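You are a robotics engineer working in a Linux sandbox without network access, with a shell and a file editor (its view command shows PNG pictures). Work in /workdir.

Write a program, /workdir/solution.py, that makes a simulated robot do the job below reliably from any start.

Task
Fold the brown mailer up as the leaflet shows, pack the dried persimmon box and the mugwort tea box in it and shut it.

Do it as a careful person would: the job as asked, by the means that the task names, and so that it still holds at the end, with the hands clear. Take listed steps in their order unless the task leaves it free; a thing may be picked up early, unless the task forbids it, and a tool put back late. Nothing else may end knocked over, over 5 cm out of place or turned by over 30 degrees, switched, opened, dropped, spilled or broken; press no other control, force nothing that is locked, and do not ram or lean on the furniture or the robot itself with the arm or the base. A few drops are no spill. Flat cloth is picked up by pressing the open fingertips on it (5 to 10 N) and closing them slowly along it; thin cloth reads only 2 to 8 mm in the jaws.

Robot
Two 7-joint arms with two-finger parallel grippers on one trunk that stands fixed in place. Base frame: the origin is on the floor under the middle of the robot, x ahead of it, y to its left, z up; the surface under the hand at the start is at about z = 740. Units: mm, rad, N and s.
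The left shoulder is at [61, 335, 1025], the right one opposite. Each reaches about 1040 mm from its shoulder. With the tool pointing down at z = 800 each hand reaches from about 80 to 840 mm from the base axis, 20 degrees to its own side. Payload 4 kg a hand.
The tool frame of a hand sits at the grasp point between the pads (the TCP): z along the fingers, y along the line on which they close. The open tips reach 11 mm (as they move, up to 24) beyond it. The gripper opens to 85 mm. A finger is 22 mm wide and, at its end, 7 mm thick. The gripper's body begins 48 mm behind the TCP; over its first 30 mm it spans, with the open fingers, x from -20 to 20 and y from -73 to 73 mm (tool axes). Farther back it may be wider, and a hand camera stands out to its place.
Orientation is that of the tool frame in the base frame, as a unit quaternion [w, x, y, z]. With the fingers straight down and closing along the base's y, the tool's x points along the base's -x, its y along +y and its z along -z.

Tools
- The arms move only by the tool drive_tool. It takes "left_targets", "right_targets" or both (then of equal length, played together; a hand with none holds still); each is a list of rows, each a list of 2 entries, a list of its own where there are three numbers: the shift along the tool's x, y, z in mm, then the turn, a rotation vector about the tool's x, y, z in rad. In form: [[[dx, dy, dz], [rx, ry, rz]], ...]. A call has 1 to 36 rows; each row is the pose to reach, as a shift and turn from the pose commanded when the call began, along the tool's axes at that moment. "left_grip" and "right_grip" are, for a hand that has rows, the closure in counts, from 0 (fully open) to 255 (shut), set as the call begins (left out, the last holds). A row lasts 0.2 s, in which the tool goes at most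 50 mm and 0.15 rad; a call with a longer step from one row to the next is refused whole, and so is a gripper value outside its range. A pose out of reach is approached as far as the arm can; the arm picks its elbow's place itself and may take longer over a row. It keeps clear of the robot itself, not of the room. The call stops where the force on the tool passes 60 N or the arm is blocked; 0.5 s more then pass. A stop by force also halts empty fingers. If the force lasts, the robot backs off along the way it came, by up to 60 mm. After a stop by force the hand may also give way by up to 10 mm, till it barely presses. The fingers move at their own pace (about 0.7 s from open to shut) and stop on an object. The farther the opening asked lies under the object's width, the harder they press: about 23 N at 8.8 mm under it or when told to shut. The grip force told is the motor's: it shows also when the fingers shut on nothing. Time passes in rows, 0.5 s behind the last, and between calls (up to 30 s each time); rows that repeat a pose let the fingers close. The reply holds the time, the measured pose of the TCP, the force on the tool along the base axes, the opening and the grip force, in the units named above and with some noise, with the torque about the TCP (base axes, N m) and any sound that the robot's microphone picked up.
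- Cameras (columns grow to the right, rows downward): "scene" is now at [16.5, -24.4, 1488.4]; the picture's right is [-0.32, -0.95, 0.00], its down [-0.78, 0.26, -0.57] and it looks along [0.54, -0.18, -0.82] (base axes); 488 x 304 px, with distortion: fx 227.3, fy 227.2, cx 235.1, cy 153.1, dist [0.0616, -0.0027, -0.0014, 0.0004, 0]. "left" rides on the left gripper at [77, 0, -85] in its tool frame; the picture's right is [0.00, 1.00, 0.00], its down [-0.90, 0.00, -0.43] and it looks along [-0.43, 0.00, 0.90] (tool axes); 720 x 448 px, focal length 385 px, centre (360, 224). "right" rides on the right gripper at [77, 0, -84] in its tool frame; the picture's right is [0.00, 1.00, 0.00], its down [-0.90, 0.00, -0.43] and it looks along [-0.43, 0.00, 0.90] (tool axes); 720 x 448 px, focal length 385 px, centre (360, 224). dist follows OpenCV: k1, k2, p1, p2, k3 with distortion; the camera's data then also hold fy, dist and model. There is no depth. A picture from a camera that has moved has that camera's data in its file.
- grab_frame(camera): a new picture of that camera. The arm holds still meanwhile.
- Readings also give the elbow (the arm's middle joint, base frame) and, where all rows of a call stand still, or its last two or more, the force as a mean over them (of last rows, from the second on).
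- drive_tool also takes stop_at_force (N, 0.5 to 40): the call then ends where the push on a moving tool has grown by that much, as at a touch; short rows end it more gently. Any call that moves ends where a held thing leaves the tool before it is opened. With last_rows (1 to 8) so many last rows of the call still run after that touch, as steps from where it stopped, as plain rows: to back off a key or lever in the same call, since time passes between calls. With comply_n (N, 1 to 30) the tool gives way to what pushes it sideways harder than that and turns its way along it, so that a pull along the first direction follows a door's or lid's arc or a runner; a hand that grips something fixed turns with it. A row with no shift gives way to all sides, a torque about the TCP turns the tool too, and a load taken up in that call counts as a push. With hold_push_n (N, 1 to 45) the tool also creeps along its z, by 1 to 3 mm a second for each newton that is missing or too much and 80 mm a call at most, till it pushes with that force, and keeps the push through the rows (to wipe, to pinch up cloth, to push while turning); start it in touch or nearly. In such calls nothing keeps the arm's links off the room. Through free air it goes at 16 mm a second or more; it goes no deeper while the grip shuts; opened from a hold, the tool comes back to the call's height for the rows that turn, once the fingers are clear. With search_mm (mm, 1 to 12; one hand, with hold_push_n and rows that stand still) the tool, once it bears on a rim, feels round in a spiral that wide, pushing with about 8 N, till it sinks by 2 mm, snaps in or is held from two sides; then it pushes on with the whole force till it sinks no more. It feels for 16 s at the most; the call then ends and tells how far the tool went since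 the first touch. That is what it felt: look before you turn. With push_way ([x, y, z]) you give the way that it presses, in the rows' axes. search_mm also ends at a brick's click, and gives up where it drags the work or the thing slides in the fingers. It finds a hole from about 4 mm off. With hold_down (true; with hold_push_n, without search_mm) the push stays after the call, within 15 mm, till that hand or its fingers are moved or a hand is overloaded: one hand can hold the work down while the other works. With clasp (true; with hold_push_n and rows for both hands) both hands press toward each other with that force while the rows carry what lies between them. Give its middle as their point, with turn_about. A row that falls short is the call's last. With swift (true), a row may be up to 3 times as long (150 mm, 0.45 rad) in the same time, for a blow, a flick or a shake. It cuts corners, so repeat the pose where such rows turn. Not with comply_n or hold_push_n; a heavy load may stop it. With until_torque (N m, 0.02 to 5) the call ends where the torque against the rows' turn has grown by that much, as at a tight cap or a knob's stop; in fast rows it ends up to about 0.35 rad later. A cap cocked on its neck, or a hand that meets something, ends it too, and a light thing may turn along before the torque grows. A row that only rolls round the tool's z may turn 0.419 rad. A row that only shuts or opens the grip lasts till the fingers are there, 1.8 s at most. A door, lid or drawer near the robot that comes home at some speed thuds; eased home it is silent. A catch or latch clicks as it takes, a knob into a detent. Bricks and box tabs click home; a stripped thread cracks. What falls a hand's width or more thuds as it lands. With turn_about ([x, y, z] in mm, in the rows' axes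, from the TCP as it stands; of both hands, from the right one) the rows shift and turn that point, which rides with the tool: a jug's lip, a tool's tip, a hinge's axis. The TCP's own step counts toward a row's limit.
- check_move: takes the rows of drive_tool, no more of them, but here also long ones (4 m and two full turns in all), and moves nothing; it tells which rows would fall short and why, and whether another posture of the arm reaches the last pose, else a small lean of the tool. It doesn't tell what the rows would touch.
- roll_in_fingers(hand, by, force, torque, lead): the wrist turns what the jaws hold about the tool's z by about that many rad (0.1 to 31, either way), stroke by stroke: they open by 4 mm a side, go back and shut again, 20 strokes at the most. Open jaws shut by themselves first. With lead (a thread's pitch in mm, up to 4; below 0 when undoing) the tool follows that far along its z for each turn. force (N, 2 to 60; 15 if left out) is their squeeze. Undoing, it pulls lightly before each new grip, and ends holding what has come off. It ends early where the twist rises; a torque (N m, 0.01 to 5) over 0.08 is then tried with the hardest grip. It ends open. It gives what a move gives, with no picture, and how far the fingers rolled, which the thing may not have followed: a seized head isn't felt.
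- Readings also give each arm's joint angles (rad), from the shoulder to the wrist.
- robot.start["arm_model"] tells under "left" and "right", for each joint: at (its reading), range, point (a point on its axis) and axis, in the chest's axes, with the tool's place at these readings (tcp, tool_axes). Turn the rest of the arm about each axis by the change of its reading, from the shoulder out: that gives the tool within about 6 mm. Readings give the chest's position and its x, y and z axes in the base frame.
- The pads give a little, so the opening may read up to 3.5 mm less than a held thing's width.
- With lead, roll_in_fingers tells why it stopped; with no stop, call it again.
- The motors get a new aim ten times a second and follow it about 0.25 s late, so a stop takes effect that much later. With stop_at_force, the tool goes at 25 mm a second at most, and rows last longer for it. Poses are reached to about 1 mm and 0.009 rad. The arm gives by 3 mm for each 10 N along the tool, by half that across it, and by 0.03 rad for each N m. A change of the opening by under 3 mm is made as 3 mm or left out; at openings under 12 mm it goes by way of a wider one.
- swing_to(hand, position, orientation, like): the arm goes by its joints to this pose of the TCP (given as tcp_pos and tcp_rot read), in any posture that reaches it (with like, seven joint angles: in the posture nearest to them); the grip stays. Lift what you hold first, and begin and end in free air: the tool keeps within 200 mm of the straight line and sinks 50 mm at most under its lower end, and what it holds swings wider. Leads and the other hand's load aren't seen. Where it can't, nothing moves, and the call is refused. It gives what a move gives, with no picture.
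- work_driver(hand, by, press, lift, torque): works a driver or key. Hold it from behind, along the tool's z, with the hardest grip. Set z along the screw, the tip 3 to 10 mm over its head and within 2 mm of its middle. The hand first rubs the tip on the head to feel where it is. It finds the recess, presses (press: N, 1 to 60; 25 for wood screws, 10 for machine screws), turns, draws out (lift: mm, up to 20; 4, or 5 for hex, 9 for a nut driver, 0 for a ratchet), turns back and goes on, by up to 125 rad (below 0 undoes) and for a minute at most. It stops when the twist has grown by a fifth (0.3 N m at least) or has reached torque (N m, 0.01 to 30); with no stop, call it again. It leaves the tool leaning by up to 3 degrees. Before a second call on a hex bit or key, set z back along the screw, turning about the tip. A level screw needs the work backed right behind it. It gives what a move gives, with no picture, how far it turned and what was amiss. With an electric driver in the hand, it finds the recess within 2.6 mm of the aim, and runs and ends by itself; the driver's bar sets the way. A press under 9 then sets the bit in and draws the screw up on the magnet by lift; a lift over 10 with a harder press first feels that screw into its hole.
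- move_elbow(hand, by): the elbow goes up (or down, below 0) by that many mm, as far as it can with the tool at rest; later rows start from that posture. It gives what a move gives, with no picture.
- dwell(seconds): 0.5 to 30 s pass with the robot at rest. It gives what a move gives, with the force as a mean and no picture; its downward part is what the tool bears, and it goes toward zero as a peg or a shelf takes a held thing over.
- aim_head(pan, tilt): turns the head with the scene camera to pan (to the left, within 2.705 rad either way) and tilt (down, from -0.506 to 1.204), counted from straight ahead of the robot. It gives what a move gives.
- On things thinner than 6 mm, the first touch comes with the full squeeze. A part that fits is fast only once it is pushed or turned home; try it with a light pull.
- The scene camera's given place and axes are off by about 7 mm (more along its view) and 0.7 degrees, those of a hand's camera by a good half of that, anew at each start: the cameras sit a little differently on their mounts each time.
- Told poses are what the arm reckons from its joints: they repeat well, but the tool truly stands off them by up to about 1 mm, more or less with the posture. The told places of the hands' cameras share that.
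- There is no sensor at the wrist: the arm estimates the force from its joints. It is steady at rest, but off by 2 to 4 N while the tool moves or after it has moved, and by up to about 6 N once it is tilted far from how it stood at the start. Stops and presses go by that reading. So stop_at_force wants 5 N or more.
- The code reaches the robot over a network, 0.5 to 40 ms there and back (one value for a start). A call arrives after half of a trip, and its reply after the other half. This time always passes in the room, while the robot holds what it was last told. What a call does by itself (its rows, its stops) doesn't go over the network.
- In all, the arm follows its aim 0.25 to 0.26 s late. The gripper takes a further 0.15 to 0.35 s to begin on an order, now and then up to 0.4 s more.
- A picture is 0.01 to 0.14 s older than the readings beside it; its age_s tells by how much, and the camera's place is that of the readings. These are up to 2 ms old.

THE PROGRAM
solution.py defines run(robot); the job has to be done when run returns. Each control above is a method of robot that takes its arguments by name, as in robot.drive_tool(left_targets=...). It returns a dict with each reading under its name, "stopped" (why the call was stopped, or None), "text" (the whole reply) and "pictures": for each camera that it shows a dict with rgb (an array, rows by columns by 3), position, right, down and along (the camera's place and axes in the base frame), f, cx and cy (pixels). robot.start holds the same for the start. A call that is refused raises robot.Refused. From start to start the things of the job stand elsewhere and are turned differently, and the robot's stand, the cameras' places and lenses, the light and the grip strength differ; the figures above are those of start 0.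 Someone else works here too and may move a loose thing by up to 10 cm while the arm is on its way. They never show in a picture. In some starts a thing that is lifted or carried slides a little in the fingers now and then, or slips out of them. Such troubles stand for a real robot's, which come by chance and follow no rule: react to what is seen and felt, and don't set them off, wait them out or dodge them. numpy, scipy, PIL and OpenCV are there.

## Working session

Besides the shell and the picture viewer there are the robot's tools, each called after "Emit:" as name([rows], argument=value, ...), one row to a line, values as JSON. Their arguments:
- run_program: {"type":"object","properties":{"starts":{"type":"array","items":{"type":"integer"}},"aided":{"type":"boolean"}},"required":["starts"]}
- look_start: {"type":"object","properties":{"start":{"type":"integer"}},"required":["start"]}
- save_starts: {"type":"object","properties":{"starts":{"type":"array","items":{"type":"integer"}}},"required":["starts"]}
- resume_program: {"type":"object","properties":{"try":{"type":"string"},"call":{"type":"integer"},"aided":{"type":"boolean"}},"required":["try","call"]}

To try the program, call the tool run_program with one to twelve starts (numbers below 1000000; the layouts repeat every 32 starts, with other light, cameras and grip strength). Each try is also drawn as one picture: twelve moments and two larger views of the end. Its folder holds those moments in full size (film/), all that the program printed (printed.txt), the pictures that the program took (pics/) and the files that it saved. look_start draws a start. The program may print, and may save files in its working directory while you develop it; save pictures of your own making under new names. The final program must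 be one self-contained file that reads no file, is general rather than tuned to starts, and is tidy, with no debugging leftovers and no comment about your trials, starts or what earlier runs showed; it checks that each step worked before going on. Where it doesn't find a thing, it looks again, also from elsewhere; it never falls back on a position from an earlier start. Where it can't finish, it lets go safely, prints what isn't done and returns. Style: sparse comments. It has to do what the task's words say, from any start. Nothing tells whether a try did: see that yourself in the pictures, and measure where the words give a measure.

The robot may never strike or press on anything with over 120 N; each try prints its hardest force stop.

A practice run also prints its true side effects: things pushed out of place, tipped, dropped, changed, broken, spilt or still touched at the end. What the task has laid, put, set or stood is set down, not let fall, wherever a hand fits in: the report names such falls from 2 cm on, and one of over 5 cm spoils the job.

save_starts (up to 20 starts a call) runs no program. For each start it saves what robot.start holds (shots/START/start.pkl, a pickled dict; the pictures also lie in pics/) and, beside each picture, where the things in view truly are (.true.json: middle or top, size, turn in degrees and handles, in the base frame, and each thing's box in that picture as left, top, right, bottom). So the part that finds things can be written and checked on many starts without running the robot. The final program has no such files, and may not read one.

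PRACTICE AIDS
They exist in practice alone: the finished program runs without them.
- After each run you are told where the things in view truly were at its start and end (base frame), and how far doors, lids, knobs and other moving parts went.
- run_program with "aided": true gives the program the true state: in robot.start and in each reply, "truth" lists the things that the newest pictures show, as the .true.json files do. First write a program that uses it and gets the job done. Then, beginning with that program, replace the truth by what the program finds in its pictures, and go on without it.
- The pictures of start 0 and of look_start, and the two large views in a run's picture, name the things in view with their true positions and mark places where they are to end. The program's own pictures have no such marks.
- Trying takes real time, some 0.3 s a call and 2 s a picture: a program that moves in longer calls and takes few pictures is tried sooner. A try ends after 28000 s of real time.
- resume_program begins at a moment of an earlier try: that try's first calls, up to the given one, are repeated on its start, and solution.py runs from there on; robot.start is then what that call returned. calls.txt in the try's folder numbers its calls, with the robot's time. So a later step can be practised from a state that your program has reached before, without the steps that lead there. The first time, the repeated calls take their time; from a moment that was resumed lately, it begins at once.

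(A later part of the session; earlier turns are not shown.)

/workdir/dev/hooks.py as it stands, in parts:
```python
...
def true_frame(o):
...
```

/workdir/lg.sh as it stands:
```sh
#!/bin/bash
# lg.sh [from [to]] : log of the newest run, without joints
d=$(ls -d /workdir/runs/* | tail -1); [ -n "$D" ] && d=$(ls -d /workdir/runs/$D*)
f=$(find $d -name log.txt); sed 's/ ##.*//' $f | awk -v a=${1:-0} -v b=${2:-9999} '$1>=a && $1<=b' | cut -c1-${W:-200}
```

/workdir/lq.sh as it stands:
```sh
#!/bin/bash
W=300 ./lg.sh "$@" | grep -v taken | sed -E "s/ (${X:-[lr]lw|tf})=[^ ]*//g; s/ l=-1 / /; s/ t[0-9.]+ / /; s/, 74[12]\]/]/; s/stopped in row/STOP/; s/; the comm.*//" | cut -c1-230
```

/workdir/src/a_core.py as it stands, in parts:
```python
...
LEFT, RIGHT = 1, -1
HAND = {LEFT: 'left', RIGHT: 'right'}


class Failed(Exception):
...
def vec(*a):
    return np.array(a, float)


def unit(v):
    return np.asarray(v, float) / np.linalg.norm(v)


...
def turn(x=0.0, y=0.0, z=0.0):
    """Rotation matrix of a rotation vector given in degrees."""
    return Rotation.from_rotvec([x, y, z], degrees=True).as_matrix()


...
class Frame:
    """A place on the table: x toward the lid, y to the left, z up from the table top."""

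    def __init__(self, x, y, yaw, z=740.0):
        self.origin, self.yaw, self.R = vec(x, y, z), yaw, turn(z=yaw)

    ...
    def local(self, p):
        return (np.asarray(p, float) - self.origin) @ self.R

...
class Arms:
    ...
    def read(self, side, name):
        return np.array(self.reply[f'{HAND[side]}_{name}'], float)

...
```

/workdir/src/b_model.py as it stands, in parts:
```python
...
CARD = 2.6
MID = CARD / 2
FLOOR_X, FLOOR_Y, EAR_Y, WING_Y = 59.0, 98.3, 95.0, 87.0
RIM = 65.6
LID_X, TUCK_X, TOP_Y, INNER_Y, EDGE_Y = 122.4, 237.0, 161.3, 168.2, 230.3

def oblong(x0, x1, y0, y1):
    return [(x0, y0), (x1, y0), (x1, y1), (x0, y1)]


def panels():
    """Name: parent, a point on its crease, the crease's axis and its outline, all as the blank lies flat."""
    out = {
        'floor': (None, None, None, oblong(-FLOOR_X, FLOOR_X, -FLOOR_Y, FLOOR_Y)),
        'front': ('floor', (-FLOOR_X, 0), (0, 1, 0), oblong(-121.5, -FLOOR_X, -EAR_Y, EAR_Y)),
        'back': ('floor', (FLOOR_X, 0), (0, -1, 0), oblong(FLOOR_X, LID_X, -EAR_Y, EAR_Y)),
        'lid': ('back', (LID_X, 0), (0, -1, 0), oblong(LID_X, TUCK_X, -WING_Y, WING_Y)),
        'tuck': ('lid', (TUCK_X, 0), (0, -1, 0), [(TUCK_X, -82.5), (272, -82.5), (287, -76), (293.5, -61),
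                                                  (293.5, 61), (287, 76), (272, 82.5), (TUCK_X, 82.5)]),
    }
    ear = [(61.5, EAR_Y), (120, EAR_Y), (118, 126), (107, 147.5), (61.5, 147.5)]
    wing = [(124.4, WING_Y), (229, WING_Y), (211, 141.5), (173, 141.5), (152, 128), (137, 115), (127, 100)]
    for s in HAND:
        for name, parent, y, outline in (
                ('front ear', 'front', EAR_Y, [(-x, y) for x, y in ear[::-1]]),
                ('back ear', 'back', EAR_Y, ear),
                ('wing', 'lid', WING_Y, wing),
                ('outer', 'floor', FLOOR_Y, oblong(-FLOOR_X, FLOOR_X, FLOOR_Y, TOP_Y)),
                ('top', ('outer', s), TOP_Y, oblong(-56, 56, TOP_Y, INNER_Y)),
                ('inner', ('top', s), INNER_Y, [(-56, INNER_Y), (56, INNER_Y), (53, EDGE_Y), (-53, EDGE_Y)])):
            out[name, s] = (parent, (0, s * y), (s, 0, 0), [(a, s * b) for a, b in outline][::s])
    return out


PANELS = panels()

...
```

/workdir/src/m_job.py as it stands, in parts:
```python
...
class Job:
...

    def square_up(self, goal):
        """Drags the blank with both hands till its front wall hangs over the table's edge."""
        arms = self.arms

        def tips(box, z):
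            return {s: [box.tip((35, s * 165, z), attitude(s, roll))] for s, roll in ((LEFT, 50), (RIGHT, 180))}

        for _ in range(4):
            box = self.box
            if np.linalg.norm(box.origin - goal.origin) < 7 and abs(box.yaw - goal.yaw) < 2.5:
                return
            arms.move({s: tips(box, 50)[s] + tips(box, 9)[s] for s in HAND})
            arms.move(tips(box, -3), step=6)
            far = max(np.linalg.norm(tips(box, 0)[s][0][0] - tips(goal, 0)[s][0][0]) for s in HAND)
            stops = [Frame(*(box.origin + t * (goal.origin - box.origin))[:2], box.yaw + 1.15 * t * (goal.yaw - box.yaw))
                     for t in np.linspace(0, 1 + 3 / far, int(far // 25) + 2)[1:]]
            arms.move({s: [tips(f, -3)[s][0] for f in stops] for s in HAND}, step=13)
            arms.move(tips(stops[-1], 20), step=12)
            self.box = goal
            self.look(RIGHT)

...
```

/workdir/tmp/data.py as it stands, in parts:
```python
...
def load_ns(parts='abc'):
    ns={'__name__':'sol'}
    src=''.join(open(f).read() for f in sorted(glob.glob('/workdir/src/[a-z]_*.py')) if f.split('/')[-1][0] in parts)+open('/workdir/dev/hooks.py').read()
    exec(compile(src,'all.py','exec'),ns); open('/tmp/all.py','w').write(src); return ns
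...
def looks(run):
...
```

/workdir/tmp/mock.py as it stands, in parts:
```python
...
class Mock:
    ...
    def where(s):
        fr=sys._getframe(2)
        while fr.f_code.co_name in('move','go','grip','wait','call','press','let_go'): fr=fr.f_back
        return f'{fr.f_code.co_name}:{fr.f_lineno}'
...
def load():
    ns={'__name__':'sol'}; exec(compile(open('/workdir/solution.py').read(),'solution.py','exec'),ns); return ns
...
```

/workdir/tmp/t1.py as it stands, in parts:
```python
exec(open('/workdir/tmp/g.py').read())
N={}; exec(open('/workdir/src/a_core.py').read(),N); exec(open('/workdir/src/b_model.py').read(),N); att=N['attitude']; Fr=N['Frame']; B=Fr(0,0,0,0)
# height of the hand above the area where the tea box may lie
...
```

View /workdir/tmp/a.png

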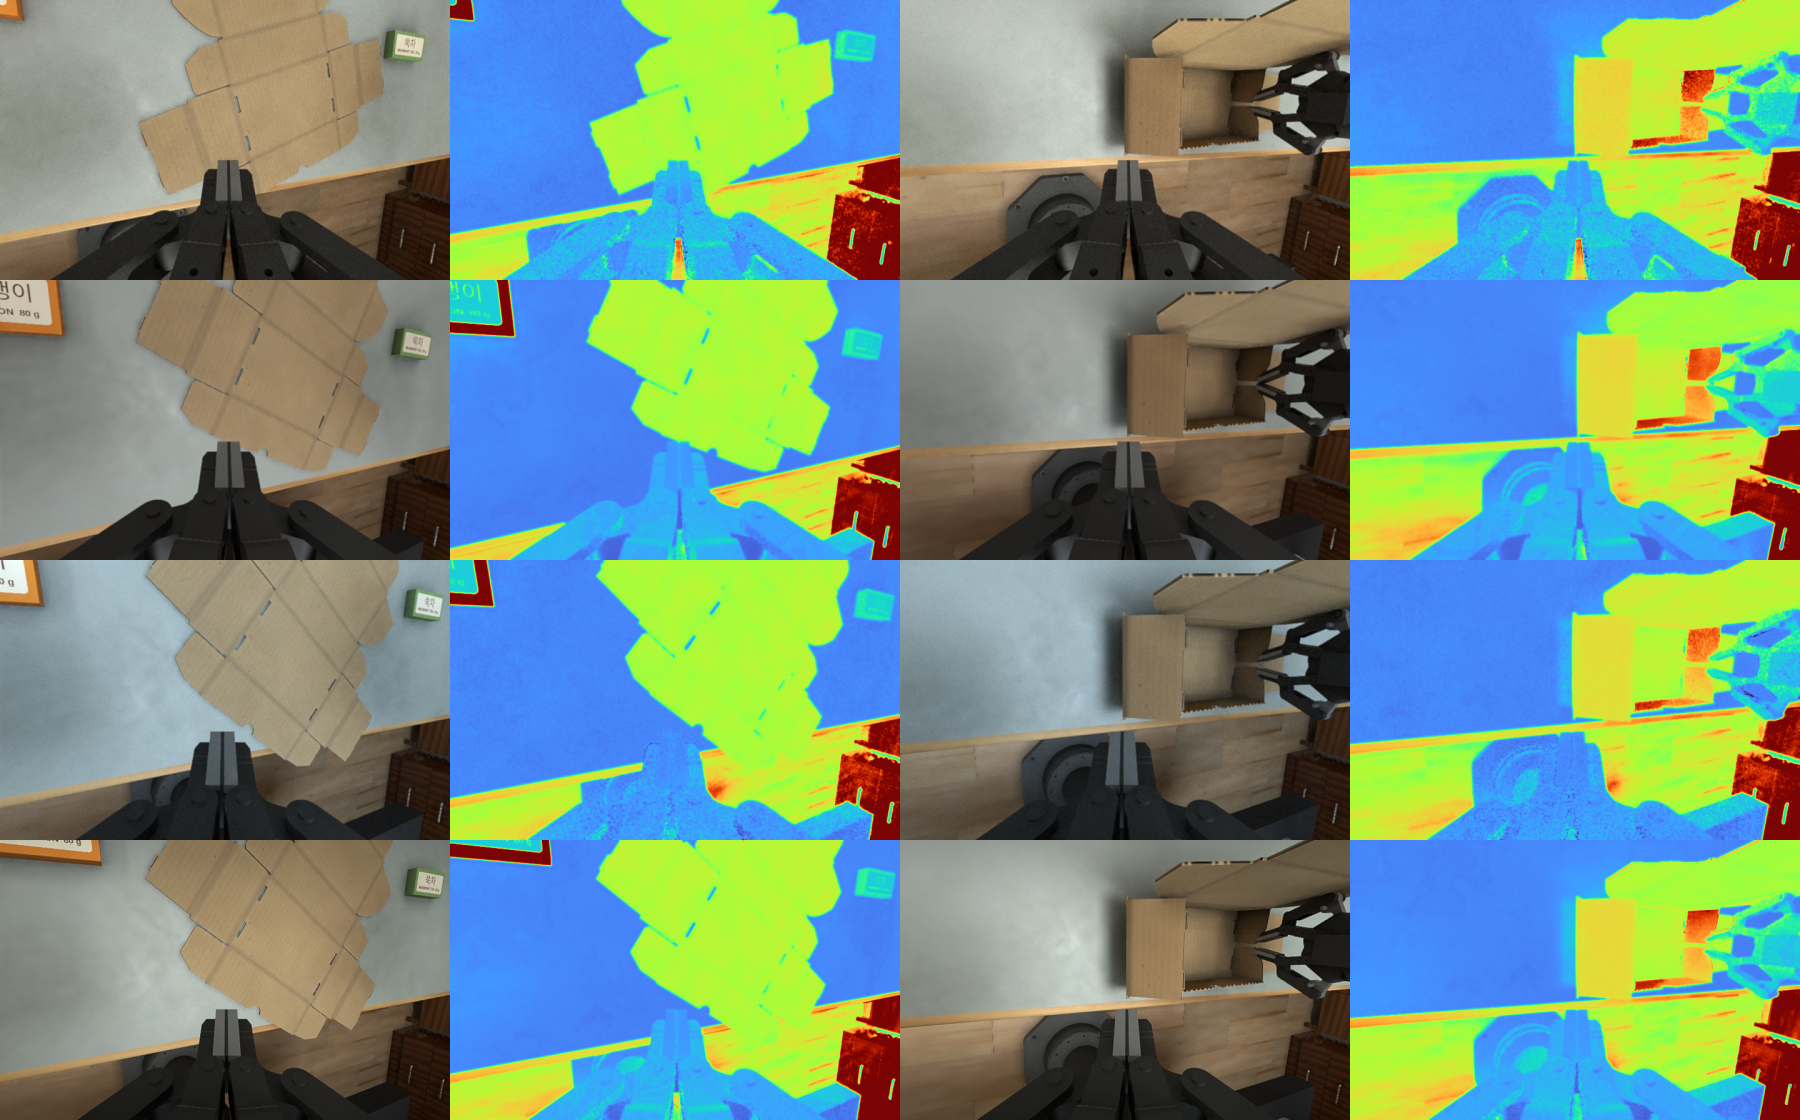

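```bash
cd /workdir; for r in 049_start3 049_start25; do D=$r X='[lr][bf]e|[lr]lw' ./lq.sh 84 156 | grep -E "look|raise_side:4[0-9]+ .*\[[-0-9.]+ -?23[45]|peel:30" | sed -E 's/ [LR]\[.*\/[0-9]+ / /' | cut -c1-150; done; cat tmp/rect.py | head -30
```

```text
86 peel:305 bw=63 fw=65 l=-8 M[567, -55] 4 0 
87 peel:306 bw=63 fw=65 M[567, -55] 4 0 
88 peel:307 bw=63 fw=65 liw=44 lwt=13 M[567, -55] 4 0 
89 peel:308 bw=63 fw=65 liw=17 M[567, -55] 4 0 
90 look:257 bw=63 fw=65 l=-8 M[567, -55] 4 0 
95 raise_side:431 bw=63 fw=65 liw=19 low=38 lwt=3 l=-8 M[567, -55] 4 0 
102 look:257 bw=92 fw=92 liw=19 l=-11 M[566, -55] 4 0 
112 look:257 bw=92 fw=92 liw=22 l=-12 M[566, -55] 4 0 
128 look:257 bw=88 fw=88 liw=87 low=90 lwt=93 l=-9 M[565, -53] 4 0 heard: click, click
131 peel:305 bw=88 fw=88 liw=87 low=90 lwt=93 l=-9 M[565, -53] 4 0 
132 peel:306 bw=88 fw=88 liw=87 low=90 lwt=94 l=-9 M[566, -51] 4 0 
133 peel:307 bw=88 fw=88 liw=87 low=90 lwt=94 l=-9 riw=34 rwt=20 M[566, -50] 4 0 
134 peel:308 bw=88 fw=88 liw=87 low=90 lwt=94 l=-9 riw=11 rwt=4 M[566, -50] 4 0 
135 look:257 bw=88 fw=88 liw=86 low=90 lwt=94 l=-9 M[566, -50] 4 0 
140 raise_side:431 bw=88 fw=88 liw=86 low=90 lwt=94 l=-9 riw=14 row=42 rwt=7 M[566, -49] 4 0 
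147 look:257 bw=88 fw=88 liw=86 low=90 lwt=94 l=-9 riw=14 M[566, -49] 4 0 
89 look:257 bw=64 fw=66 l=-8 M[515, 35] 3 0 
92 peel:305 bw=64 fw=66 l=-8 M[515, 35] 3 0 
93 peel:306 bw=64 fw=66 M[515, 35] 3 0 
94 peel:307 bw=64 fw=66 liw=47 lwt=12 M[515, 35] 3 0 
95 peel:308 bw=64 fw=66 liw=18 M[515, 35] 3 0 
96 look:257 bw=64 fw=66 l=-8 M[515, 35] 3 0 
101 raise_side:431 bw=64 fw=66 liw=20 low=39 lwt=2 l=-8 M[515, 35] 3 0 
108 look:257 bw=92 fw=92 liw=20 l=-11 M[514, 35] 3 0 
118 look:257 bw=91 fw=91 liw=22 lwt=53 l=-9 M[514, 34] 3 0 
134 look:257 bw=88 fw=88 liw=86 low=90 lwt=95 l=-9 M[513, 37] 3 0 heard: click, click
137 peel:305 bw=88 fw=88 liw=86 low=90 lwt=95 l=-9 M[513, 37] 3 0 
138 peel:306 bw=88 fw=88 liw=86 low=90 lwt=95 l=-9 M[513, 37] 3 0 
139 peel:307 bw=88 fw=88 liw=86 low=90 lwt=95 l=-9 riw=44 rwt=13 M[513, 37] 3 0 
140 peel:308 bw=88 fw=88 liw=86 low=90 lwt=95 l=-9 riw=17 M[513, 37] 3 0 
141 look:257 bw=88 fw=88 liw=86 low=90 lwt=95 l=-9 M[513, 37] 3 0 
146 raise_side:431 bw=88 fw=88 liw=86 low=90 lwt=95 l=-9 riw=19 row=40 rwt=3 M[513, 38] 3 0 
153 look:257 bw=88 fw=88 liw=86 low=90 lwt=95 l=-9 riw=21 M[513, 38] 3 0 
import cv2,numpy as np,glob,json
def load(f):
    c=json.load(open(f.replace('.png','.json'))); c={k:(np.array(v) if isinstance(v,list) else v) for k,v in c.items()}; c['rgb']=cv2.imread(f)[:,:,::-1]; return c
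def proj(c,P):
    d=P-c['position']; z=d@c['along']; x=d@c['right']/z; y=d@c['down']/z
    if 'dist' in c:
        k1,k2,p1,p2,k3=c['dist']; r=x*x+y*y; g=1+k1*r+k2*r*r+k3*r**3
        x,y=x*g+2*p1*x*y+p2*(r+2*x*x),y*g+p1*(r+2*y*y)+2*p2*x*y
    return np.stack([c['cx']+c['f']*x,c['cy']+c.get('fy',c['f'])*y],-1)
def rect(c,o,yaw,xr,yr,s=2,z=742.6):
    X,Y=np.meshgrid(np.arange(xr[1],xr[0],-1/s),np.arange(yr[1],yr[0],-1/s),indexing='ij')
    a=np.radians(yaw); P=np.stack([o[0]+np.cos(a)*X-np.sin(a)*Y,o[1]+np.sin(a)*X+np.cos(a)*Y,X*0+z],-1)
    uv=proj(c,P).astype(np.float32)-0.5
    return cv2.remap(np.ascontiguousarray(c['rgb'][:,:,::-1]),uv[...,0],uv[...,1],cv2.INTER_CUBIC)
```

```bash
cd /workdir; cat > src/c_sight.py <<'E'

# ---------------------------------------------------------------- sight

def mailer(state):
    """The corners of each panel in the base frame."""
    frame = frame_of(state)
    return [frame.point(SLABS[name] @ R.T + t) for name, (R, t) in placements(state).items()]


def frame_of(state):
    return Frame(state['x'], state['y'], state['yaw'])


def sample(image, uv):
    shape, uv = uv.shape[:-1], uv.reshape(-1, uv.shape[-2], 2).astype(np.float32)
    return cv2.remap(image, uv, None, cv2.INTER_LINEAR, borderValue=np.nan).reshape(shape)


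class View:
    """A picture. Its signals are 1 on the stuff that they are named after, 0 on the table and NaN where too dark."""

    def __init__(self, camera, picture):
        self.camera, self.position = camera, vec(*picture['position'])
        self.axes = np.array([picture[name] for name in ('right', 'down', 'along')], float)
        self.focal, self.centre = vec(picture['f'], picture.get('fy', picture['f'])), vec(picture['cx'], picture['cy']) - 0.5
        rgb = np.float32(picture['rgb'])
        if 'dist' in picture:
            lens = np.column_stack([np.eye(3, 2) * self.focal, [*self.centre, 1]])
            rgb = cv2.undistort(rgb, lens, vec(*picture['dist']))
        self.size = rgb.shape[:2]
        red, green, blue = np.log(cv2.GaussianBlur(rgb, (0, 0), 0.7) + 6).transpose(2, 0, 1)
        x, y, _ = self.ground({}).transpose(2, 0, 1)
        near = (abs(x - 680) < 250) & (abs(y) < 550) & (green > np.log(60))
        if near.sum() < 500:
            raise Failed('a camera does not see the table')
        table = near & (abs(red - blue - np.percentile((red - blue)[near], 12)) < 0.1)
        red, green, blue = (colour - np.median(colour[table]) for colour in (red, green, blue))
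        warm = red - blue - np.median((red - blue)[table])
        rosy = red - green - np.median((red - green)[table])
        dark = (green < -1.0) & (warm < 0.35)
        self.signal = {name: np.where(dark, np.nan, np.clip(value, 0, 1)).astype(np.float32) for name, value in
                       (('card', warm / 0.42), ('orange', (rosy - 0.2) / 0.3), ('green', np.minimum(-rosy, warm - rosy - 0.1) / 0.2))}

    def mounted(self, state):
        """The camera's place and axes, corrected by what the state knows of its mount."""
        offset = vec(*(state.get((self.camera, i), 0.0) for i in range(6)))
        return self.position + offset[:3] @ self.axes, turn(*offset[3:]) @ self.axes

    def project(self, points, state):
        position, axes = self.mounted(state)
        p = (points - position) @ axes.T
        return p[..., :2] / np.maximum(p[..., 2:], 10) * self.focal + self.centre

    def ground(self, state, z=0.0):
        """Where each pixel's ray meets the level plane z mm above the table."""
        position, axes = self.mounted(state)
        uv = np.dstack(np.meshgrid(np.arange(self.size[1]), np.arange(self.size[0])))
        rays = ((uv - self.centre) / self.focal) @ axes[:2] + axes[2]
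        return position + rays * (TABLE_Z + z - position[2]) / np.minimum(rays[..., 2:], -1e-3)

    def cover(self, slabs, state):
        mask = np.zeros(self.size, np.float32)
        for slab in slabs:
            cv2.fillConvexPoly(mask, cv2.convexHull(np.int32(self.project(slab, state) * 8)), 1, shift=3)
        return mask

    def outline(self, slabs, state):
        """Points on the silhouette, as weights of the slabs' corners, with their outward normals in the picture."""
        corners = np.vstack(slabs)
        uv, unit_weights = self.project(corners, state), np.eye(len(corners))
        depth = (corners - self.position) @ self.axes[2]
        weights, normals, first = [], [], 0
        for slab in slabs:
            hull = first + cv2.convexHull(np.float32(uv[first:first + len(slab)]), returnPoints=False)[:, 0]
            first += len(slab)
            for a, b in zip(hull, np.roll(hull, -1)):
                length = np.linalg.norm(corners[b] - corners[a])
                if length > 8 and min(depth[a], depth[b]) > 30:
                    t = np.linspace(4, length - 4, int(length / 5))[:, None] / length
                    weights += list((1 - t) * unit_weights[a] + t * unit_weights[b])
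                    normals += [unit((uv[b] - uv[a])[::-1] * (1, -1))] * len(t)
        weights, normals = np.array(weights), np.array(normals)
        beyond = self.project(weights @ corners, state)[:, None] + normals[:, None] * vec(2, 4)[:, None]
        free = sample(self.cover(slabs, state), beyond).max(1) < 0.5
        return weights[free], normals[free]

    def edges(self, signal, uv, normals, reach):
        """For each point, how far along its normal the signal's nearest falling edge lies; NaN if there is none."""
        steps = np.arange(-reach, reach + 1.0)
        values = sample(self.signal[signal], uv[:, None] + normals[:, None] * steps[:, None]) - 0.5
        inside, outside = values[:, :-1], values[:, 1:]
        falls = (inside >= 0) & (outside < 0)
        places = np.where(falls, steps[:-1] + inside / np.where(falls, inside - outside, 1), np.inf)
        nearest = places[np.arange(len(uv)), abs(places).argmin(1)]
        return np.where(np.isfinite(nearest), nearest, np.nan)


def fit(views, shape, signal, start, spread, reaches=(16, 12, 8, 5, 4, 3, 3)):
    """Moves the entries named in spread till the silhouette lies on the pictures' edges.

    Returns the new state and the mm of silhouette that were confirmed."""
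    state, names = {**dict.fromkeys(spread, 0.0), **start}, list(spread)
    sigma, offset = vec(*spread.values()), np.zeros(len(spread))
    for reach in reaches:
        slabs = shape(state)
        nudged = [{**state, name: state[name] + 0.01} for name in names]
        nudged = [(s, np.vstack(shape(s))) for s in nudged]
        slopes, gaps = [np.zeros((0, len(names)))], [np.zeros(0)]
        for view in views:
            weights, normals = view.outline(slabs, state)
            if len(weights):
                uv = view.project(weights @ np.vstack(slabs), state)
                gaps.append(view.edges(signal, uv, normals, reach))
                slopes.append(np.column_stack([((view.project(weights @ c, s) - uv) * normals).sum(1) / 0.01 for s, c in nudged]))
        gaps, slopes = np.concatenate(gaps), np.vstack(slopes) * sigma
        gaps, slopes, step = gaps[np.isfinite(gaps)], slopes[np.isfinite(gaps)], np.zeros(len(names))
        for _ in range(6):
            trust = slopes.T * 0.3 / (1 + ((gaps - slopes @ step) / (0.25 * reach)) ** 2)
            step = np.linalg.solve(trust @ slopes + np.eye(len(names)), trust @ gaps - offset)
        offset += step
        state.update({name: state[name] + change for name, change in zip(names, step * sigma)})
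    return state, 5 * np.sum(abs(gaps - slopes @ step) < 1.3)


def search(view, shape, signal, state, span, turns):
    """Tries the shape at every place within span mm and turns degrees of the state and returns the best."""
    slabs, frame = shape(state), frame_of(state)
    weights, normals = view.outline(slabs, state)
    skip = len(weights) // 120 + 1
    points = frame.local(weights[::skip] @ np.vstack(slabs))
    outward = 9 * normals[::skip] @ view.axes[:2] @ frame.R
    outward[:, 2] *= points[:, 2] > 10
    shifts = np.array([(x, y, 0) for x in np.arange(-span[0], span[0] + 1, 7) for y in np.arange(-span[1], span[1] + 1, 7)])
    best = (-1.0, state)
    for yaw in state['yaw'] + np.arange(-turns, turns + 1, 3):
        turned = Frame(state['x'], state['y'], yaw)
        inside, outside = (sample(view.signal[signal], view.project(turned.point(points + way * outward) + shifts[:, None], state))
                           for way in (-1, 1))
        scores = np.nan_to_num(inside - outside).mean(1)
        x, y, _ = turned.origin + shifts[scores.argmax()]
        if scores.max() > best[0]:
            best = scores.max(), dict(state, x=x, y=y, yaw=yaw)
    return best[1], best[0]
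E
python3 - <<'E'
p='/workdir/src/a_core.py'; s=open(p).read()
s=s.replace("return Rotation.from_rotvec([x, y, z], degrees=True).as_matrix()","return cv2.Rodrigues(np.radians(vec(x, y, z)))[0]")
s=s.replace("HAND = {LEFT: 'left', RIGHT: 'right'}\n","HAND = {LEFT: 'left', RIGHT: 'right'}\nTABLE_Z = 740.0\n")
s=s.replace("def __init__(self, x, y, yaw, z=740.0):\n        self.origin, self.yaw, self.R = vec(x, y, z)","def __init__(self, x, y, yaw):\n        self.origin, self.yaw, self.R = vec(x, y, TABLE_Z)")
open(p,'w').write(s)
p='/workdir/src/b_model.py'; s=open(p).read()
i=s.index("PANELS = panels()")
s=s[:i]+'''def slab(outline, thickness):
    return np.array([(x, y, z) for z in (0.0, thickness) for x, y in outline])


PANELS = panels()
SLABS = {name: slab(panel[3], CARD) for name, panel in PANELS.items()}


def placements(angles):
    """For each panel, the rotation and shift that take it from the flat blank to where these fold angles put it."""
    out = {'floor': (np.eye(3), np.zeros(3))}
    for name, (parent, point, axis, _) in list(PANELS.items())[1:]:
        R0, t0 = out[parent]
        R, p = turn(*(vec(*axis) * angles.get(name, 0.0))), vec(*point, MID)
        out[name] = R0 @ R, R0 @ (p - R @ p) + t0
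    return out


def carried(name, angles, p, R=np.eye(3)):
    """A point and an attitude that ride on a panel."""
    Rp, t = placements(angles)[name]
    return Rp @ vec(*p) + t, Rp @ R
'''
open(p,'w').write(s)
E
cat > tmp/v1.py <<'E'
import sys,time; sys.path.insert(0,'/workdir/tmp')
from data import *
N=load_ns(); globals().update({k:v for k,v in N.items() if not k.startswith('__')})
np.set_printoptions(precision=2,suppress=True,linewidth=170)
err=[]
for n in range(32):
    s=pickle.load(open(f'/workdir/shots/{n}/start.pkl','rb')); T=true_frame({'truth':json.load(open(f'/workdir/shots/{n}/pics/000_scene.true.json'))})
    t=time.time(); v=View('scene',s['pictures']['scene']); st,sc=search(v,mailer,'card',dict(x=600,y=0,yaw=0),(140,300),60)
    print(n,np.array([st['x']-T.origin[0],st['y']-T.origin[1],st['yaw']-T.yaw]),round(sc,2),round(time.time()-t,1))
E
python3 tmp/v1.py
```

```text
0 [16.   -1.03 -1.25] 0.64 6.4
1 [-15.    -0.89  -1.76] 0.47 5.7
2 [-11.   -0.2  -0.4] 0.48 6.5
3 [ 3.11 -7.78 -0.02] 0.5 5.8
4 [ 3.   -5.44 -0.11] 0.43 6.1
5 [10.67 -1.74 -0.1 ] 0.43 6.1
6 [-12.    12.33  -0.1 ] 0.54 6.5
7 [-1.11 -2.89 -0.16] 0.6 6.0
8 [-7.79  0.74 -1.94] 0.6 6.1
9 [-13.56   6.89   1.12] 0.64 6.3
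10 [-1.33  8.44 -0.66] 0.54 6.7
11 [-6.43 -2.83  0.51] 0.54 6.0
12 [-1.38  3.97  0.72] 0.49 6.0
13 [-16.89  -2.44   1.04] 0.55 5.2
14 [ 3.89 -1.89  0.41] 0.47 6.2
15 [-1.89 -3.    0.47] 0.66 7.0
16 [ 5. -3.  3.] 0.38 6.5
17 [-6.94 -6.27  0.9 ] 0.5 6.3
18 [-6.33  2.56  0.92] 0.46 6.5
19 [  3.56 -24.89   0.53] 0.52 5.7
20 [-10.97  -8.34   0.26] 0.48 5.1
21 [-6.78  9.56  2.08] 0.46 4.8
22 [-4.25  4.97 -1.21] 0.48 4.7
23 [10.81 -3.63  1.77] 0.57 5.9
24 [14.03 -7.07  0.86] 0.63 4.1
25 [12.11 -7.    1.3 ] 0.57 4.5
26 [-21.11  -9.22  -0.41] 0.46 4.5
27 [ 6.72  2.13 -0.22] 0.48 4.7
28 [ -7.56 -13.78   0.47] 0.59 5.7
29 [-1.05 -1.77 -0.  ] 0.63 6.7
30 [ 3.67 -5.53 -1.12] 0.6 5.5
31 [1.86 5.53 0.22] 0.65 3.8
```

```bash
cd /workdir; cat >> tmp/data.py <<'E'
def overlay(N,v,pic,shape,st,signal='card',zoom=1):
    im=cv2.resize(np.ascontiguousarray(pic['rgb'][...,::-1]),None,fx=zoom,fy=zoom,interpolation=cv2.INTER_CUBIC); sl=shape(st); w,n=v.outline(sl,st)
    if len(w):
        uv=v.project(w@np.vstack(sl),st); g=v.edges(signal,uv,n,3)
        for p,d in zip(uv,g): cv2.circle(im,tuple(np.int32(((p+0.5)*zoom-0.5)*8)),10,(0,0,255) if np.isnan(d) else (0,255,0) if abs(d)<1 else (0,255,255),-1,cv2.LINE_AA,3)
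    return im
def sheet(ims,cols,size,path='/workdir/tmp/a.png'):
    ims=[cv2.resize(i,size,interpolation=cv2.INTER_AREA) for i in ims]
    while len(ims)%cols: ims.append(ims[0]*0)
    cv2.imwrite(path,np.vstack([np.hstack(ims[i:i+cols]) for i in range(0,len(ims),cols)]))
E
cat > tmp/v2.py <<'E'
import sys,time; sys.path.insert(0,'/workdir/tmp')
from data import *
N=load_ns(); globals().update({k:v for k,v in N.items() if not k.startswith('__')})
np.set_printoptions(precision=2,suppress=True,linewidth=170)
for run in ('049_start3','049_start5','049_start25','049_start12'):
    L=looks(run)[:4]; T=true_frame(L[0]); V=[View(d['camera'],d['pic']) for d in L]
    t=time.time(); st=dict(x=T.origin[0]+18,y=T.origin[1]-14,yaw=T.yaw+3)
    st,sc=search(V[1],mailer,'card',st,(35,35),6)
    sp=dict(x=20,y=20,yaw=5); sp.update({(c,i):4 if i<3 else 0.5 for c in('left','right') for i in range(6)})
    st,mm=fit(V,mailer,'card',st,sp)
    print(run,np.array([st['x']-T.origin[0],st['y']-T.origin[1],st['yaw']-T.yaw]),round(sc,2),mm,*[np.array([st[c,i] for i in range(6)]) for c in('left','right')],round(time.time()-t,1))
    pickle.dump(st,open(f'/workdir/tmp/cal_{run}.pkl','wb'))
sheet([overlay(N,v,d['pic'],mailer,st) for v,d in zip(V,L)],2,(720,448))
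# rectified mean
v=V[1]; F=frame_of(st); X,Y=np.meshgrid(np.arange(310,-135,-.333),np.arange(250,-250,-.333),indexing='ij')
uv=v.project(F.point(np.dstack([X,Y,X*0+2.6])),st).astype(np.float32); im=cv2.remap(np.ascontiguousarray(L[1]['pic']['rgb'][...,::-1]),uv,None,cv2.INTER_CUBIC)
for n,p in PANELS.items(): cv2.polylines(im,[np.int32([((250-y)*3,(310-x)*3) for x,y in p[3]])],True,(255,0,0),1)
cv2.imwrite('/workdir/tmp/b.png',im)
E
python3 tmp/v2.py
```

```text
049_start3 [ 0.21  0.29 -0.12] 0.78 3365 [-3.28  2.21 -8.38  0.23 -0.21  0.3 ] [-0.51  0.67 -2.26 -0.09 -0.33  0.17] 0.9
049_start5 [ 1.27  1.05 -0.18] 0.61 3085 [ 1.2  -1.26 10.6  -0.05 -0.14  0.07] [ 3.31 -3.28 12.52 -0.13 -0.37 -0.05] 0.9
049_start25 [-0.21 -0.39  0.66] 0.71 3430 [-3.71  1.91  1.98  0.26 -0.34  0.88] [-3.07 -2.27  5.67 -0.01 -0.09  0.5 ] 0.9
049_start12 [-0.23 -1.54 -0.58] 0.55 2895 [ 0.99 -2.21 -1.17  0.45  0.46 -0.46] [ 0.91  1.43  3.14 -0.3   0.38 -1.04] 0.8
```

View /workdir/tmp/a.png

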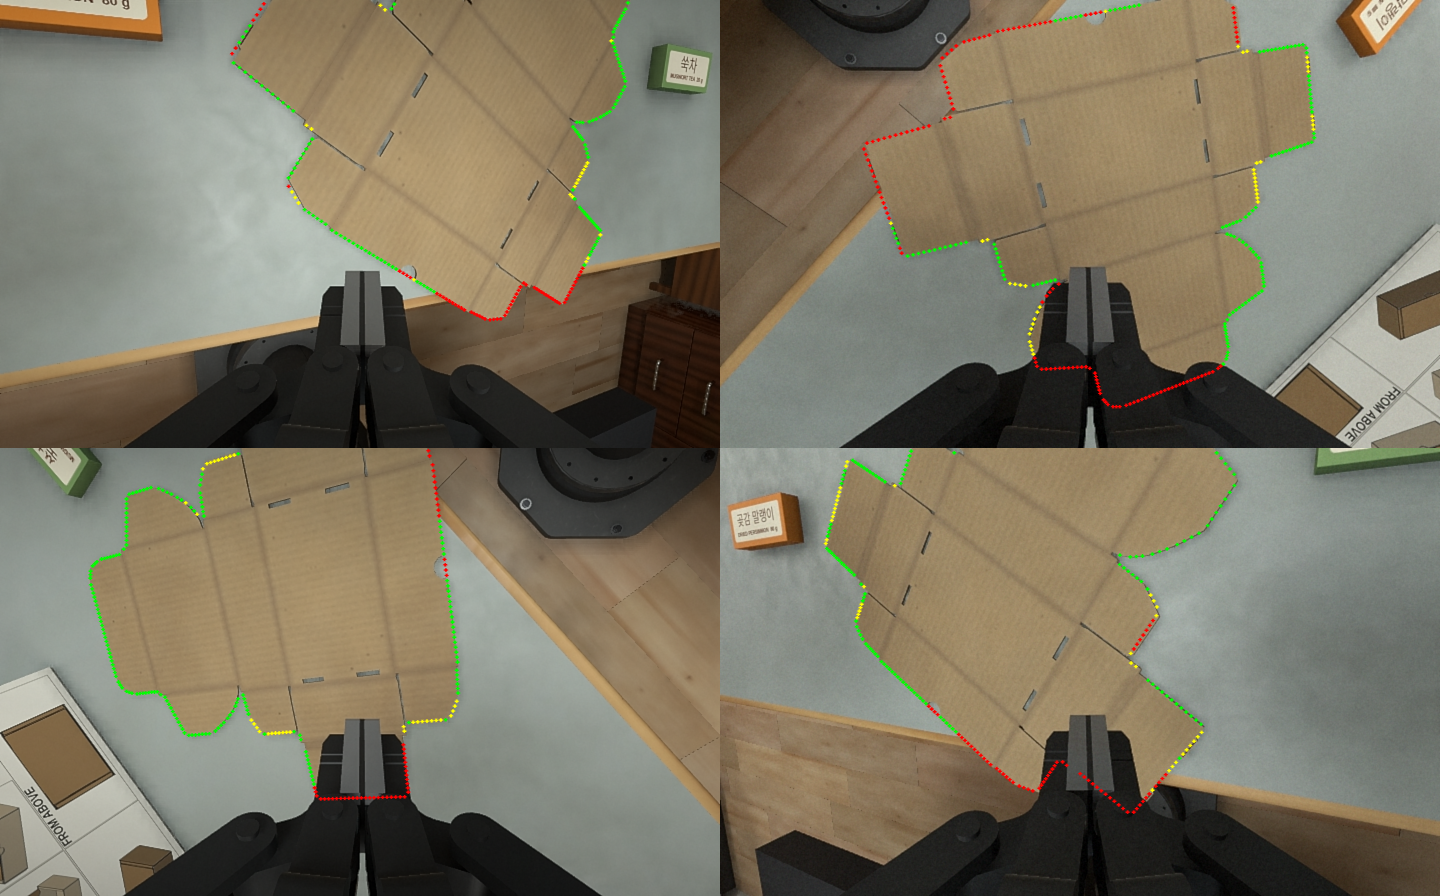

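```bash
cd /workdir; cat > tmp/v3.py <<'E'
import sys,time; sys.path.insert(0,'/workdir/tmp')
from data import *
N=load_ns(); globals().update({k:v for k,v in N.items() if not k.startswith('__')})
np.set_printoptions(precision=2,suppress=True,linewidth=170)
S=4
X,Y=np.meshgrid(np.arange(300,-128,-1/S),np.arange(240,-5,-1/S),indexing='ij'); acc=[]
for run in ('049_start3','049_start5','049_start25','049_start12'):
    L=looks(run)[:4]; V=[View(d['camera'],d['pic']) for d in L]; st=pickle.load(open(f'/workdir/tmp/cal_{run}.pkl','rb')); F=frame_of(st)
    for v,d in zip(V,L):
        for s in(1,-1):
            P=F.point(np.dstack([X,s*Y,X*0+1.8])); a=sample(v.signal['card'],v.project(P,st)); a[P[...,0]<(490 if run=='049_start3' else 440)]=np.nan
            a[np.linalg.norm(P-v.position,axis=2)>430]=np.nan; acc.append(a)
m=np.nanmedian(np.array(acc),0); np.save('/workdir/tmp/m.npy',m)
im=cv2.cvtColor(np.uint8(np.nan_to_num(m)*200),cv2.COLOR_GRAY2BGR)
for n,p in PANELS.items(): cv2.polylines(im,[np.int32([((240-y)*S*8,(300-x)*S*8) for x,y in p[3]])],True,(0,0,255),1,cv2.LINE_AA,3)
cv2.imwrite('/workdir/tmp/b.png',cv2.rotate(im,cv2.ROTATE_90_CLOCKWISE))
def ymax(x):
    r=m[int(round((300-x)*S))]; i=np.argmax(r>0.5); return round(240-(i-(r[i]-0.5)/(r[i]-r[i-1]))/S,1)
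def xend(y,sign,lo,hi):
    c=m[:,int(round((240-y)*S))]; xs=X[:,0]; k=(xs>lo)&(xs<hi)&(c>0.5); return xs[k].max() if sign>0 else xs[k].min()
print([(x,ymax(x)) for x in list(range(-120,124,4))]); print([(x,ymax(x)) for x in range(126,296,5)])
print([(y,xend(y,1,0,61),xend(y,-1,-61,0)) for y in range(152,230,8)])
print([(y,xend(y,1,200,300),xend(y,-1,-128,0)) for y in range(0,150,8)])
E
python3 tmp/v3.py 2>&1 | sed 's/np.float[0-9]*//g; s/[()]//g'
```

```text
/workdir/tmp/v3.py:13: RuntimeWarning: All-NaN slice encountered
  m=np.nanmediannp.arrayacc,0; np.save'/workdir/tmp/m.npy',m
[-120, 96.1, -116, 127.3, -112, 134.9, -108, 141.7, -104, 148.0, -100, 148.9, -96, 148.8, -92, 148.9, -88, 148.9, -84, 148.8, -80, 148.9, -76, 149.0, -72, 149.0, -68, 148.9, -64, 146.7, -60, 160.3, -56, 171.8, -52, 228.4, -48, 228.9, -44, 229.3, -40, 231.4, -36, 231.6, -32, 231.6, -28, 231.7, -24, 231.8, -20, 230.6, -16, 229.2, -12, 229.2, -8, 229.2, -4, 229.2, 0, 229.1, 4, 229.1, 8, 229.2, 12, 229.2, 16, 229.3, 20, 230.3, 24, 231.7, 28, 231.7, 32, 231.9, 36, 231.9, 40, 231.9, 44, 229.5, 48, 229.3, 52, 229.1, 56, 178.3, 60, 161.8, 64, 148.1, 68, 150.2, 72, 150.4, 76, 150.4, 80, 150.4, 84, 150.3, 88, 150.4, 92, 150.4, 96, 150.5, 100, 150.5, 104, 149.9, 108, 143.4, 112, 136.4, 116, 129.4, 120, 99.3]
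[126, 95.7, 131, 106.7, 136, 113.6, 141, 118.6, 146, 123.6, 151, 127.4, 156, 131.2, 161, 134.5, 166, 137.5, 171, 140.6, 176, 141.9, 181, 141.8, 186, 141.8, 191, 141.9, 196, 141.9, 201, 141.8, 206, 141.8, 211, 140.8, 216, 127.5, 221, 114.7, 226, 100.9, 231, nan, 236, nan, 241, nan, 246, nan, 251, 161.8, 256, 167.8, 261, 174.7, 266, 178.0, 271, nan, 276, 192.4, 281, 199.7, 286, 205.5, 291, nan]
[152, 60.75, -60.5, 160, 60.25, -60.0, 168, 56.25, -56.0, 176, 56.0, -55.75, 184, 55.5, -55.25, 192, 55.25, -55.0, 200, 55.0, -54.75, 208, 54.5, -54.25, 216, 54.0, -53.75, 224, 53.75, -53.5]
Traceback most recent call last:
  File "/workdir/tmp/v3.py", line 23, in <module>
    print[y,xendy,1,200,300,xendy,-1,-128,0 for y in range0,150,8]
              ~~~~^^^^^^^^^^^^^
  File "/workdir/tmp/v3.py", line 20, in xend
    c=m[:,intround240-y*S]; xs=X[:,0]; k=xs>lo&xs<hi&c>0.5; return xs[k].max if sign>0 else xs[k].min
                                                                               ~~~~~~~~~^^
    return umr_maximuma, axis, None, out, keepdims, initial, where
ValueError: zero-size array to reduction operation maximum which has no identity
```

View /workdir/tmp/b.png

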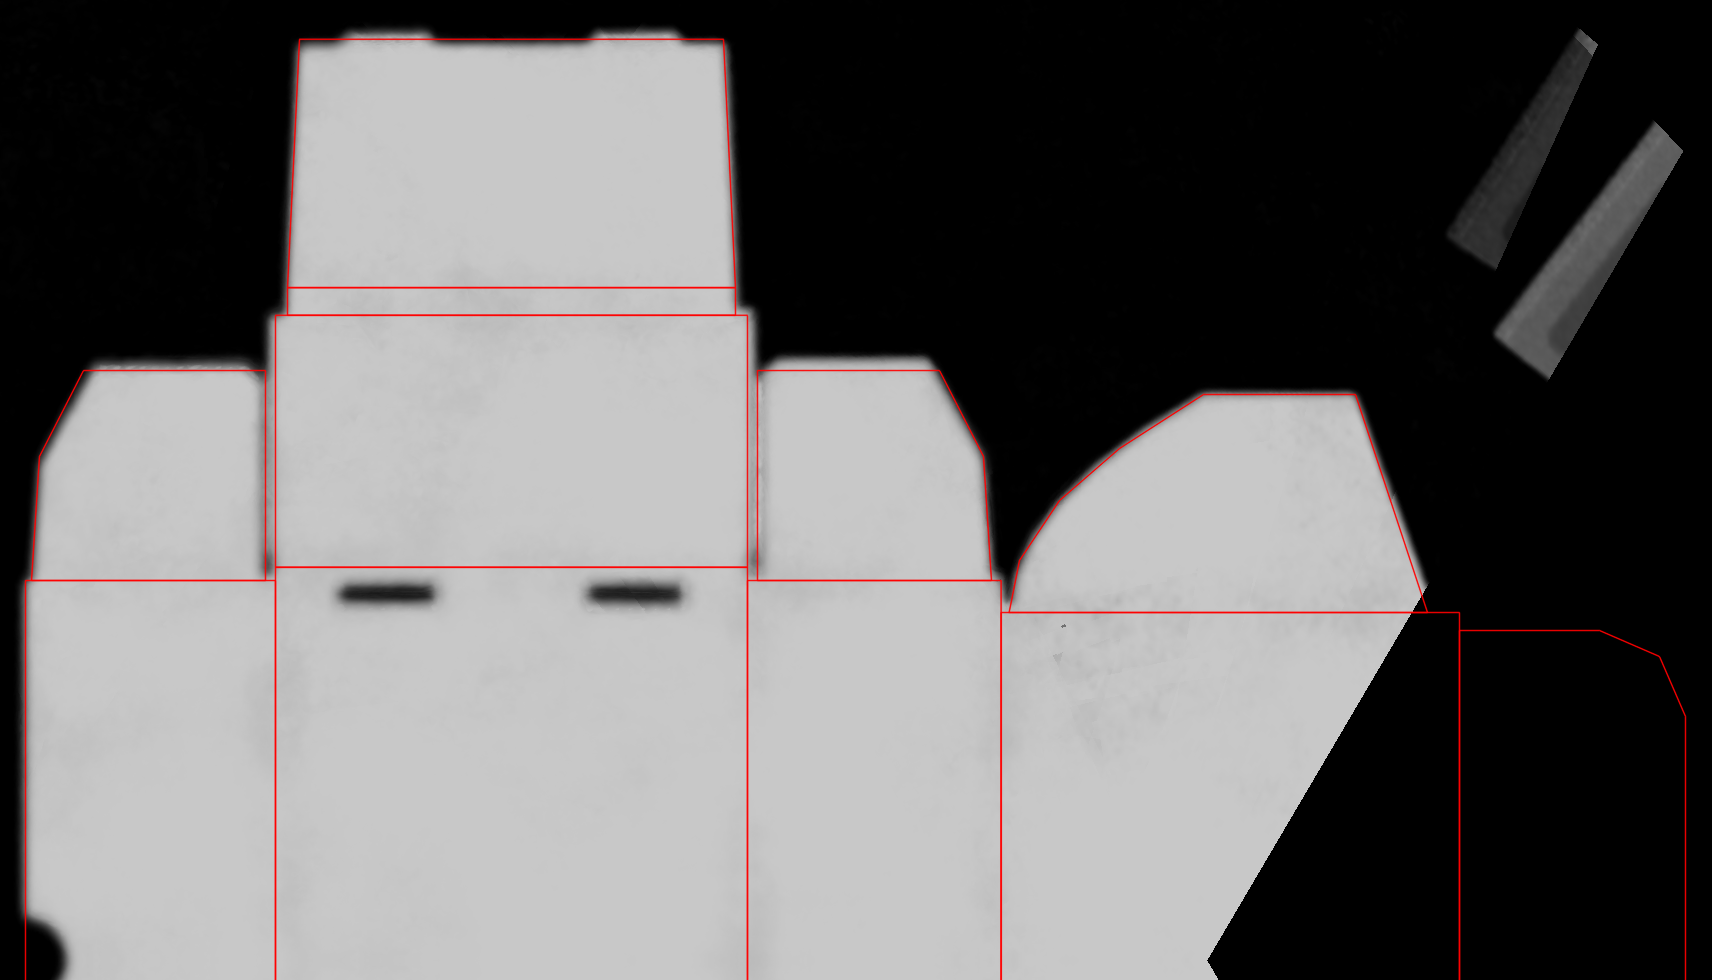

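```bash
cd /workdir; python3 - <<'E'
p='/workdir/src/b_model.py'; s=open(p).read()
s=s.replace("EDGE_Y = 122.4, 237.0, 161.3, 168.2, 230.3","EDGE_Y = 122.4, 237.0, 161.3, 168.2, 229.0")
s=s.replace("ear = [(61.5, EAR_Y), (120, EAR_Y), (118, 126), (107, 147.5), (61.5, 147.5)]","ear = [(61.5, EAR_Y), (120, EAR_Y), (118, 125), (104, 149.5), (66, 149.5), (61.5, 145)]")
s=s.replace("('outer', 'floor', FLOOR_Y, oblong(-FLOOR_X, FLOOR_X, FLOOR_Y, TOP_Y))","('outer', 'floor', FLOOR_Y, oblong(-60.2, 60.2, FLOOR_Y, TOP_Y))")
s=s.replace("(53, EDGE_Y), (-53, EDGE_Y)])):","(53, EDGE_Y), (-53, EDGE_Y)]),\n                ('front tab', ('inner', s), EDGE_Y, oblong(-42, -20, EDGE_Y, EDGE_Y + CARD)),\n                ('back tab', ('inner', s), EDGE_Y, oblong(20, 42, EDGE_Y, EDGE_Y + CARD))):")
open(p,'w').write(s)
E
cat > tmp/v4.py <<'E'
# bundle adjustment of the outline with the true pose known
import sys,time; sys.path.insert(0,'/workdir/tmp')
from data import *
from collections import defaultdict
N=load_ns(); globals().update({k:v for k,v in N.items() if not k.startswith('__')})
np.set_printoptions(precision=2,suppress=True,linewidth=170)
names=[n for n in PANELS for _ in SLABS[n]]; flat=np.vstack(list(SLABS.values()))
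rows=[]; cols={}
def col(k): return cols.setdefault(k,len(cols))
for run in ('049_start3','049_start5','049_start25','049_start12'):
    L=[d for d in looks(run) if d['step'] in('survey','square_up')]; cal=pickle.load(open(f'/workdir/tmp/cal_{run}.pkl','rb'))
    for k,d in enumerate(L):
        v=View(d['camera'],d['pic']); T=true_frame(L[0] if k<4 else d); st=cal if k<4 else fit([v],mailer,'card',dict(cal,x=T.origin[0],y=T.origin[1],yaw=T.yaw),dict(x=5,y=5,yaw=2))[0]
        g=max(k-3,0); cols_=[((run,g,n),n) for n in('x','y','yaw')]+[((run,d['camera'],i),(d['camera'],i)) for i in range(6)]
        sl=mailer(st); w,n=v.outline(sl,st); P=w@np.vstack(sl); uv=v.project(P,st); gap=v.edges('card',uv,n,4)
        J=np.column_stack([((v.project(w@np.vstack(mailer(s)),s)-uv)*n).sum(1)/.01 for s in({**st,m:st[m]+.01} for _,m in cols_)])
        base=np.array([st['x']-T.origin[0],st['y']-T.origin[1],st['yaw']-T.yaw]+[st[m] for _,m in cols_[3:]])
        for i in np.where(np.isfinite(gap))[0]:
            a,b=np.nonzero(w[i])[0]; A,B=flat[a],flat[b]; nm=names[a]; nm=nm if isinstance(nm,str) else nm[0]
            if np.allclose(A[:2],B[:2]): continue
            out=unit([B[1]-A[1],A[0]-B[0],0]); 
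            if out@((A+B)/2-SLABS[names[a]].mean(0))<0: out=-out
            sl_=((v.project(P[i]+frame_of(st).R@out,st)-uv[i])@n[i])
            key=('e',nm,*sorted([(round(A[0],1),abs(round(A[1],1))),(round(B[0],1),abs(round(B[1],1)))]))
            rows.append(({**{col(c):J[i,j] for j,(c,_) in enumerate(cols_)},col(key):sl_},gap[i]+J[i]@base))
A=np.zeros((len(rows),len(cols))); b=np.array([r[1] for r in rows])
for i,(r,_) in enumerate(rows):
    for j,x in r.items(): A[i,j]=x
sig=np.array([3 if k[0]=='e' else (0.15 if k[2]=='yaw' else 0.3) if k[2] in('x','y','yaw') else [3,3,8,.4,.4,.4][k[2]] for k in cols])
w=np.ones(len(b))
for _ in range(8):
    x=np.linalg.solve(A.T*w@A*0.3+np.diag(1/sig**2),A.T*w@b*0.3); r=b-A@x; w=1/(1+(r/0.6)**2)
print('rms',np.median(abs(r)))
for k,j in sorted(cols.items(),key=str):
    if k[0]=='e' and (A[:,j]!=0).sum()>15: print(k[1],*[(float(a),float(c)) for a,c in k[2:]],'%+.1f'%x[j],(A[:,j]!=0).sum())
for run in ('049_start3','049_start5','049_start25','049_start12'): print(run,*[np.array([x[cols[run,c,i]] for i in range(6)]) for c in('left','right')],np.array([x[cols[run,0,n]] for n in('x','y','yaw')]))
E
python3 tmp/v2.py; python3 tmp/v4.py
```

```text
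049_start3 [0.17 0.68 0.08] 0.8 3970 [-2.49  2.66 -8.3   0.19 -0.2   0.51] [ 1.12 -0.97 -2.74  0.06 -0.21  0.37] 0.9
049_start5 [ 0.78  0.38 -0.13] 0.63 3530 [ 0.66 -1.36 10.31 -0.05 -0.2   0.03] [ 3.96 -3.02 12.63 -0.18 -0.27 -0.06] 0.8
049_start25 [-0.31 -0.04  0.69] 0.72 4235 [-2.23  3.22  2.64  0.14 -0.21  0.93] [-4.96 -1.77  5.5  -0.08 -0.3   0.55] 1.1
049_start12 [-0.33 -1.24 -0.51] 0.56 3330 [ 1.71 -0.99 -0.81  0.35  0.52 -0.41] [ 0.09  1.1   2.79 -0.27  0.36 -0.99] 1.2
rms 0.17074734314968354
back ear (104.0, 149.5) (118.0, 125.0) -0.3 224
back ear (118.0, 125.0) (120.0, 95.0) -0.3 253
back ear (66.0, 149.5) (104.0, 149.5) -0.1 328
back tab (20.0, 231.6) (42.0, 231.6) -0.3 135
front ear (-104.0, 149.5) (-66.0, 149.5) +0.0 198
front ear (-118.0, 125.0) (-104.0, 149.5) -0.4 96
front ear (-120.0, 95.0) (-118.0, 125.0) -0.5 97
front tab (-42.0, 231.6) (-20.0, 231.6) -0.2 145
front (-121.5, 95.0) (-121.5, 95.0) -0.1 403
inner (-53.0, 229.0) (53.0, 229.0) -0.2 488
inner (-56.0, 168.2) (-53.0, 229.0) +0.0 458
inner (53.0, 229.0) (56.0, 168.2) +0.1 514
lid (122.4, 87.0) (237.0, 87.0) +0.3 19
outer (-60.2, 98.3) (-60.2, 161.3) +0.0 80
outer (60.2, 98.3) (60.2, 161.3) +0.1 95
tuck (237.0, 82.5) (272.0, 82.5) -0.4 90
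tuck (272.0, 82.5) (287.0, 76.0) +0.4 40
tuck (287.0, 76.0) (293.5, 61.0) +0.4 37
tuck (293.5, 61.0) (293.5, 61.0) -0.6 139
wing (127.0, 100.0) (137.0, 115.0) -0.5 109
wing (137.0, 115.0) (152.0, 128.0) -0.7 89
wing (152.0, 128.0) (173.0, 141.5) -0.7 111
wing (173.0, 141.5) (211.0, 141.5) -1.0 144
wing (211.0, 141.5) (229.0, 87.0) +0.1 187
049_start3 [-1.87  2.67 -8.09  0.18 -0.14  0.5 ] [ 1.47 -1.45 -2.39  0.12 -0.17  0.35] [0.13 0.5  0.08]
049_start5 [ 0.68 -0.39 11.03 -0.19 -0.21  0.04] [ 3.71 -3.24 13.05 -0.18 -0.3   0.01] [ 0.4   0.25 -0.06]
049_start25 [-2.25 -0.64  2.81  0.56 -0.12  0.63] [-4.93 -1.41  6.03 -0.12 -0.22  0.04] [ 0.09 -0.06  0.18]
049_start12 [0.7  0.63 0.25 0.2  0.35 0.06] [-2.5  -0.43  2.59 -0.3  -0.01 -0.45] [-0.03 -0.57 -0.01]
```

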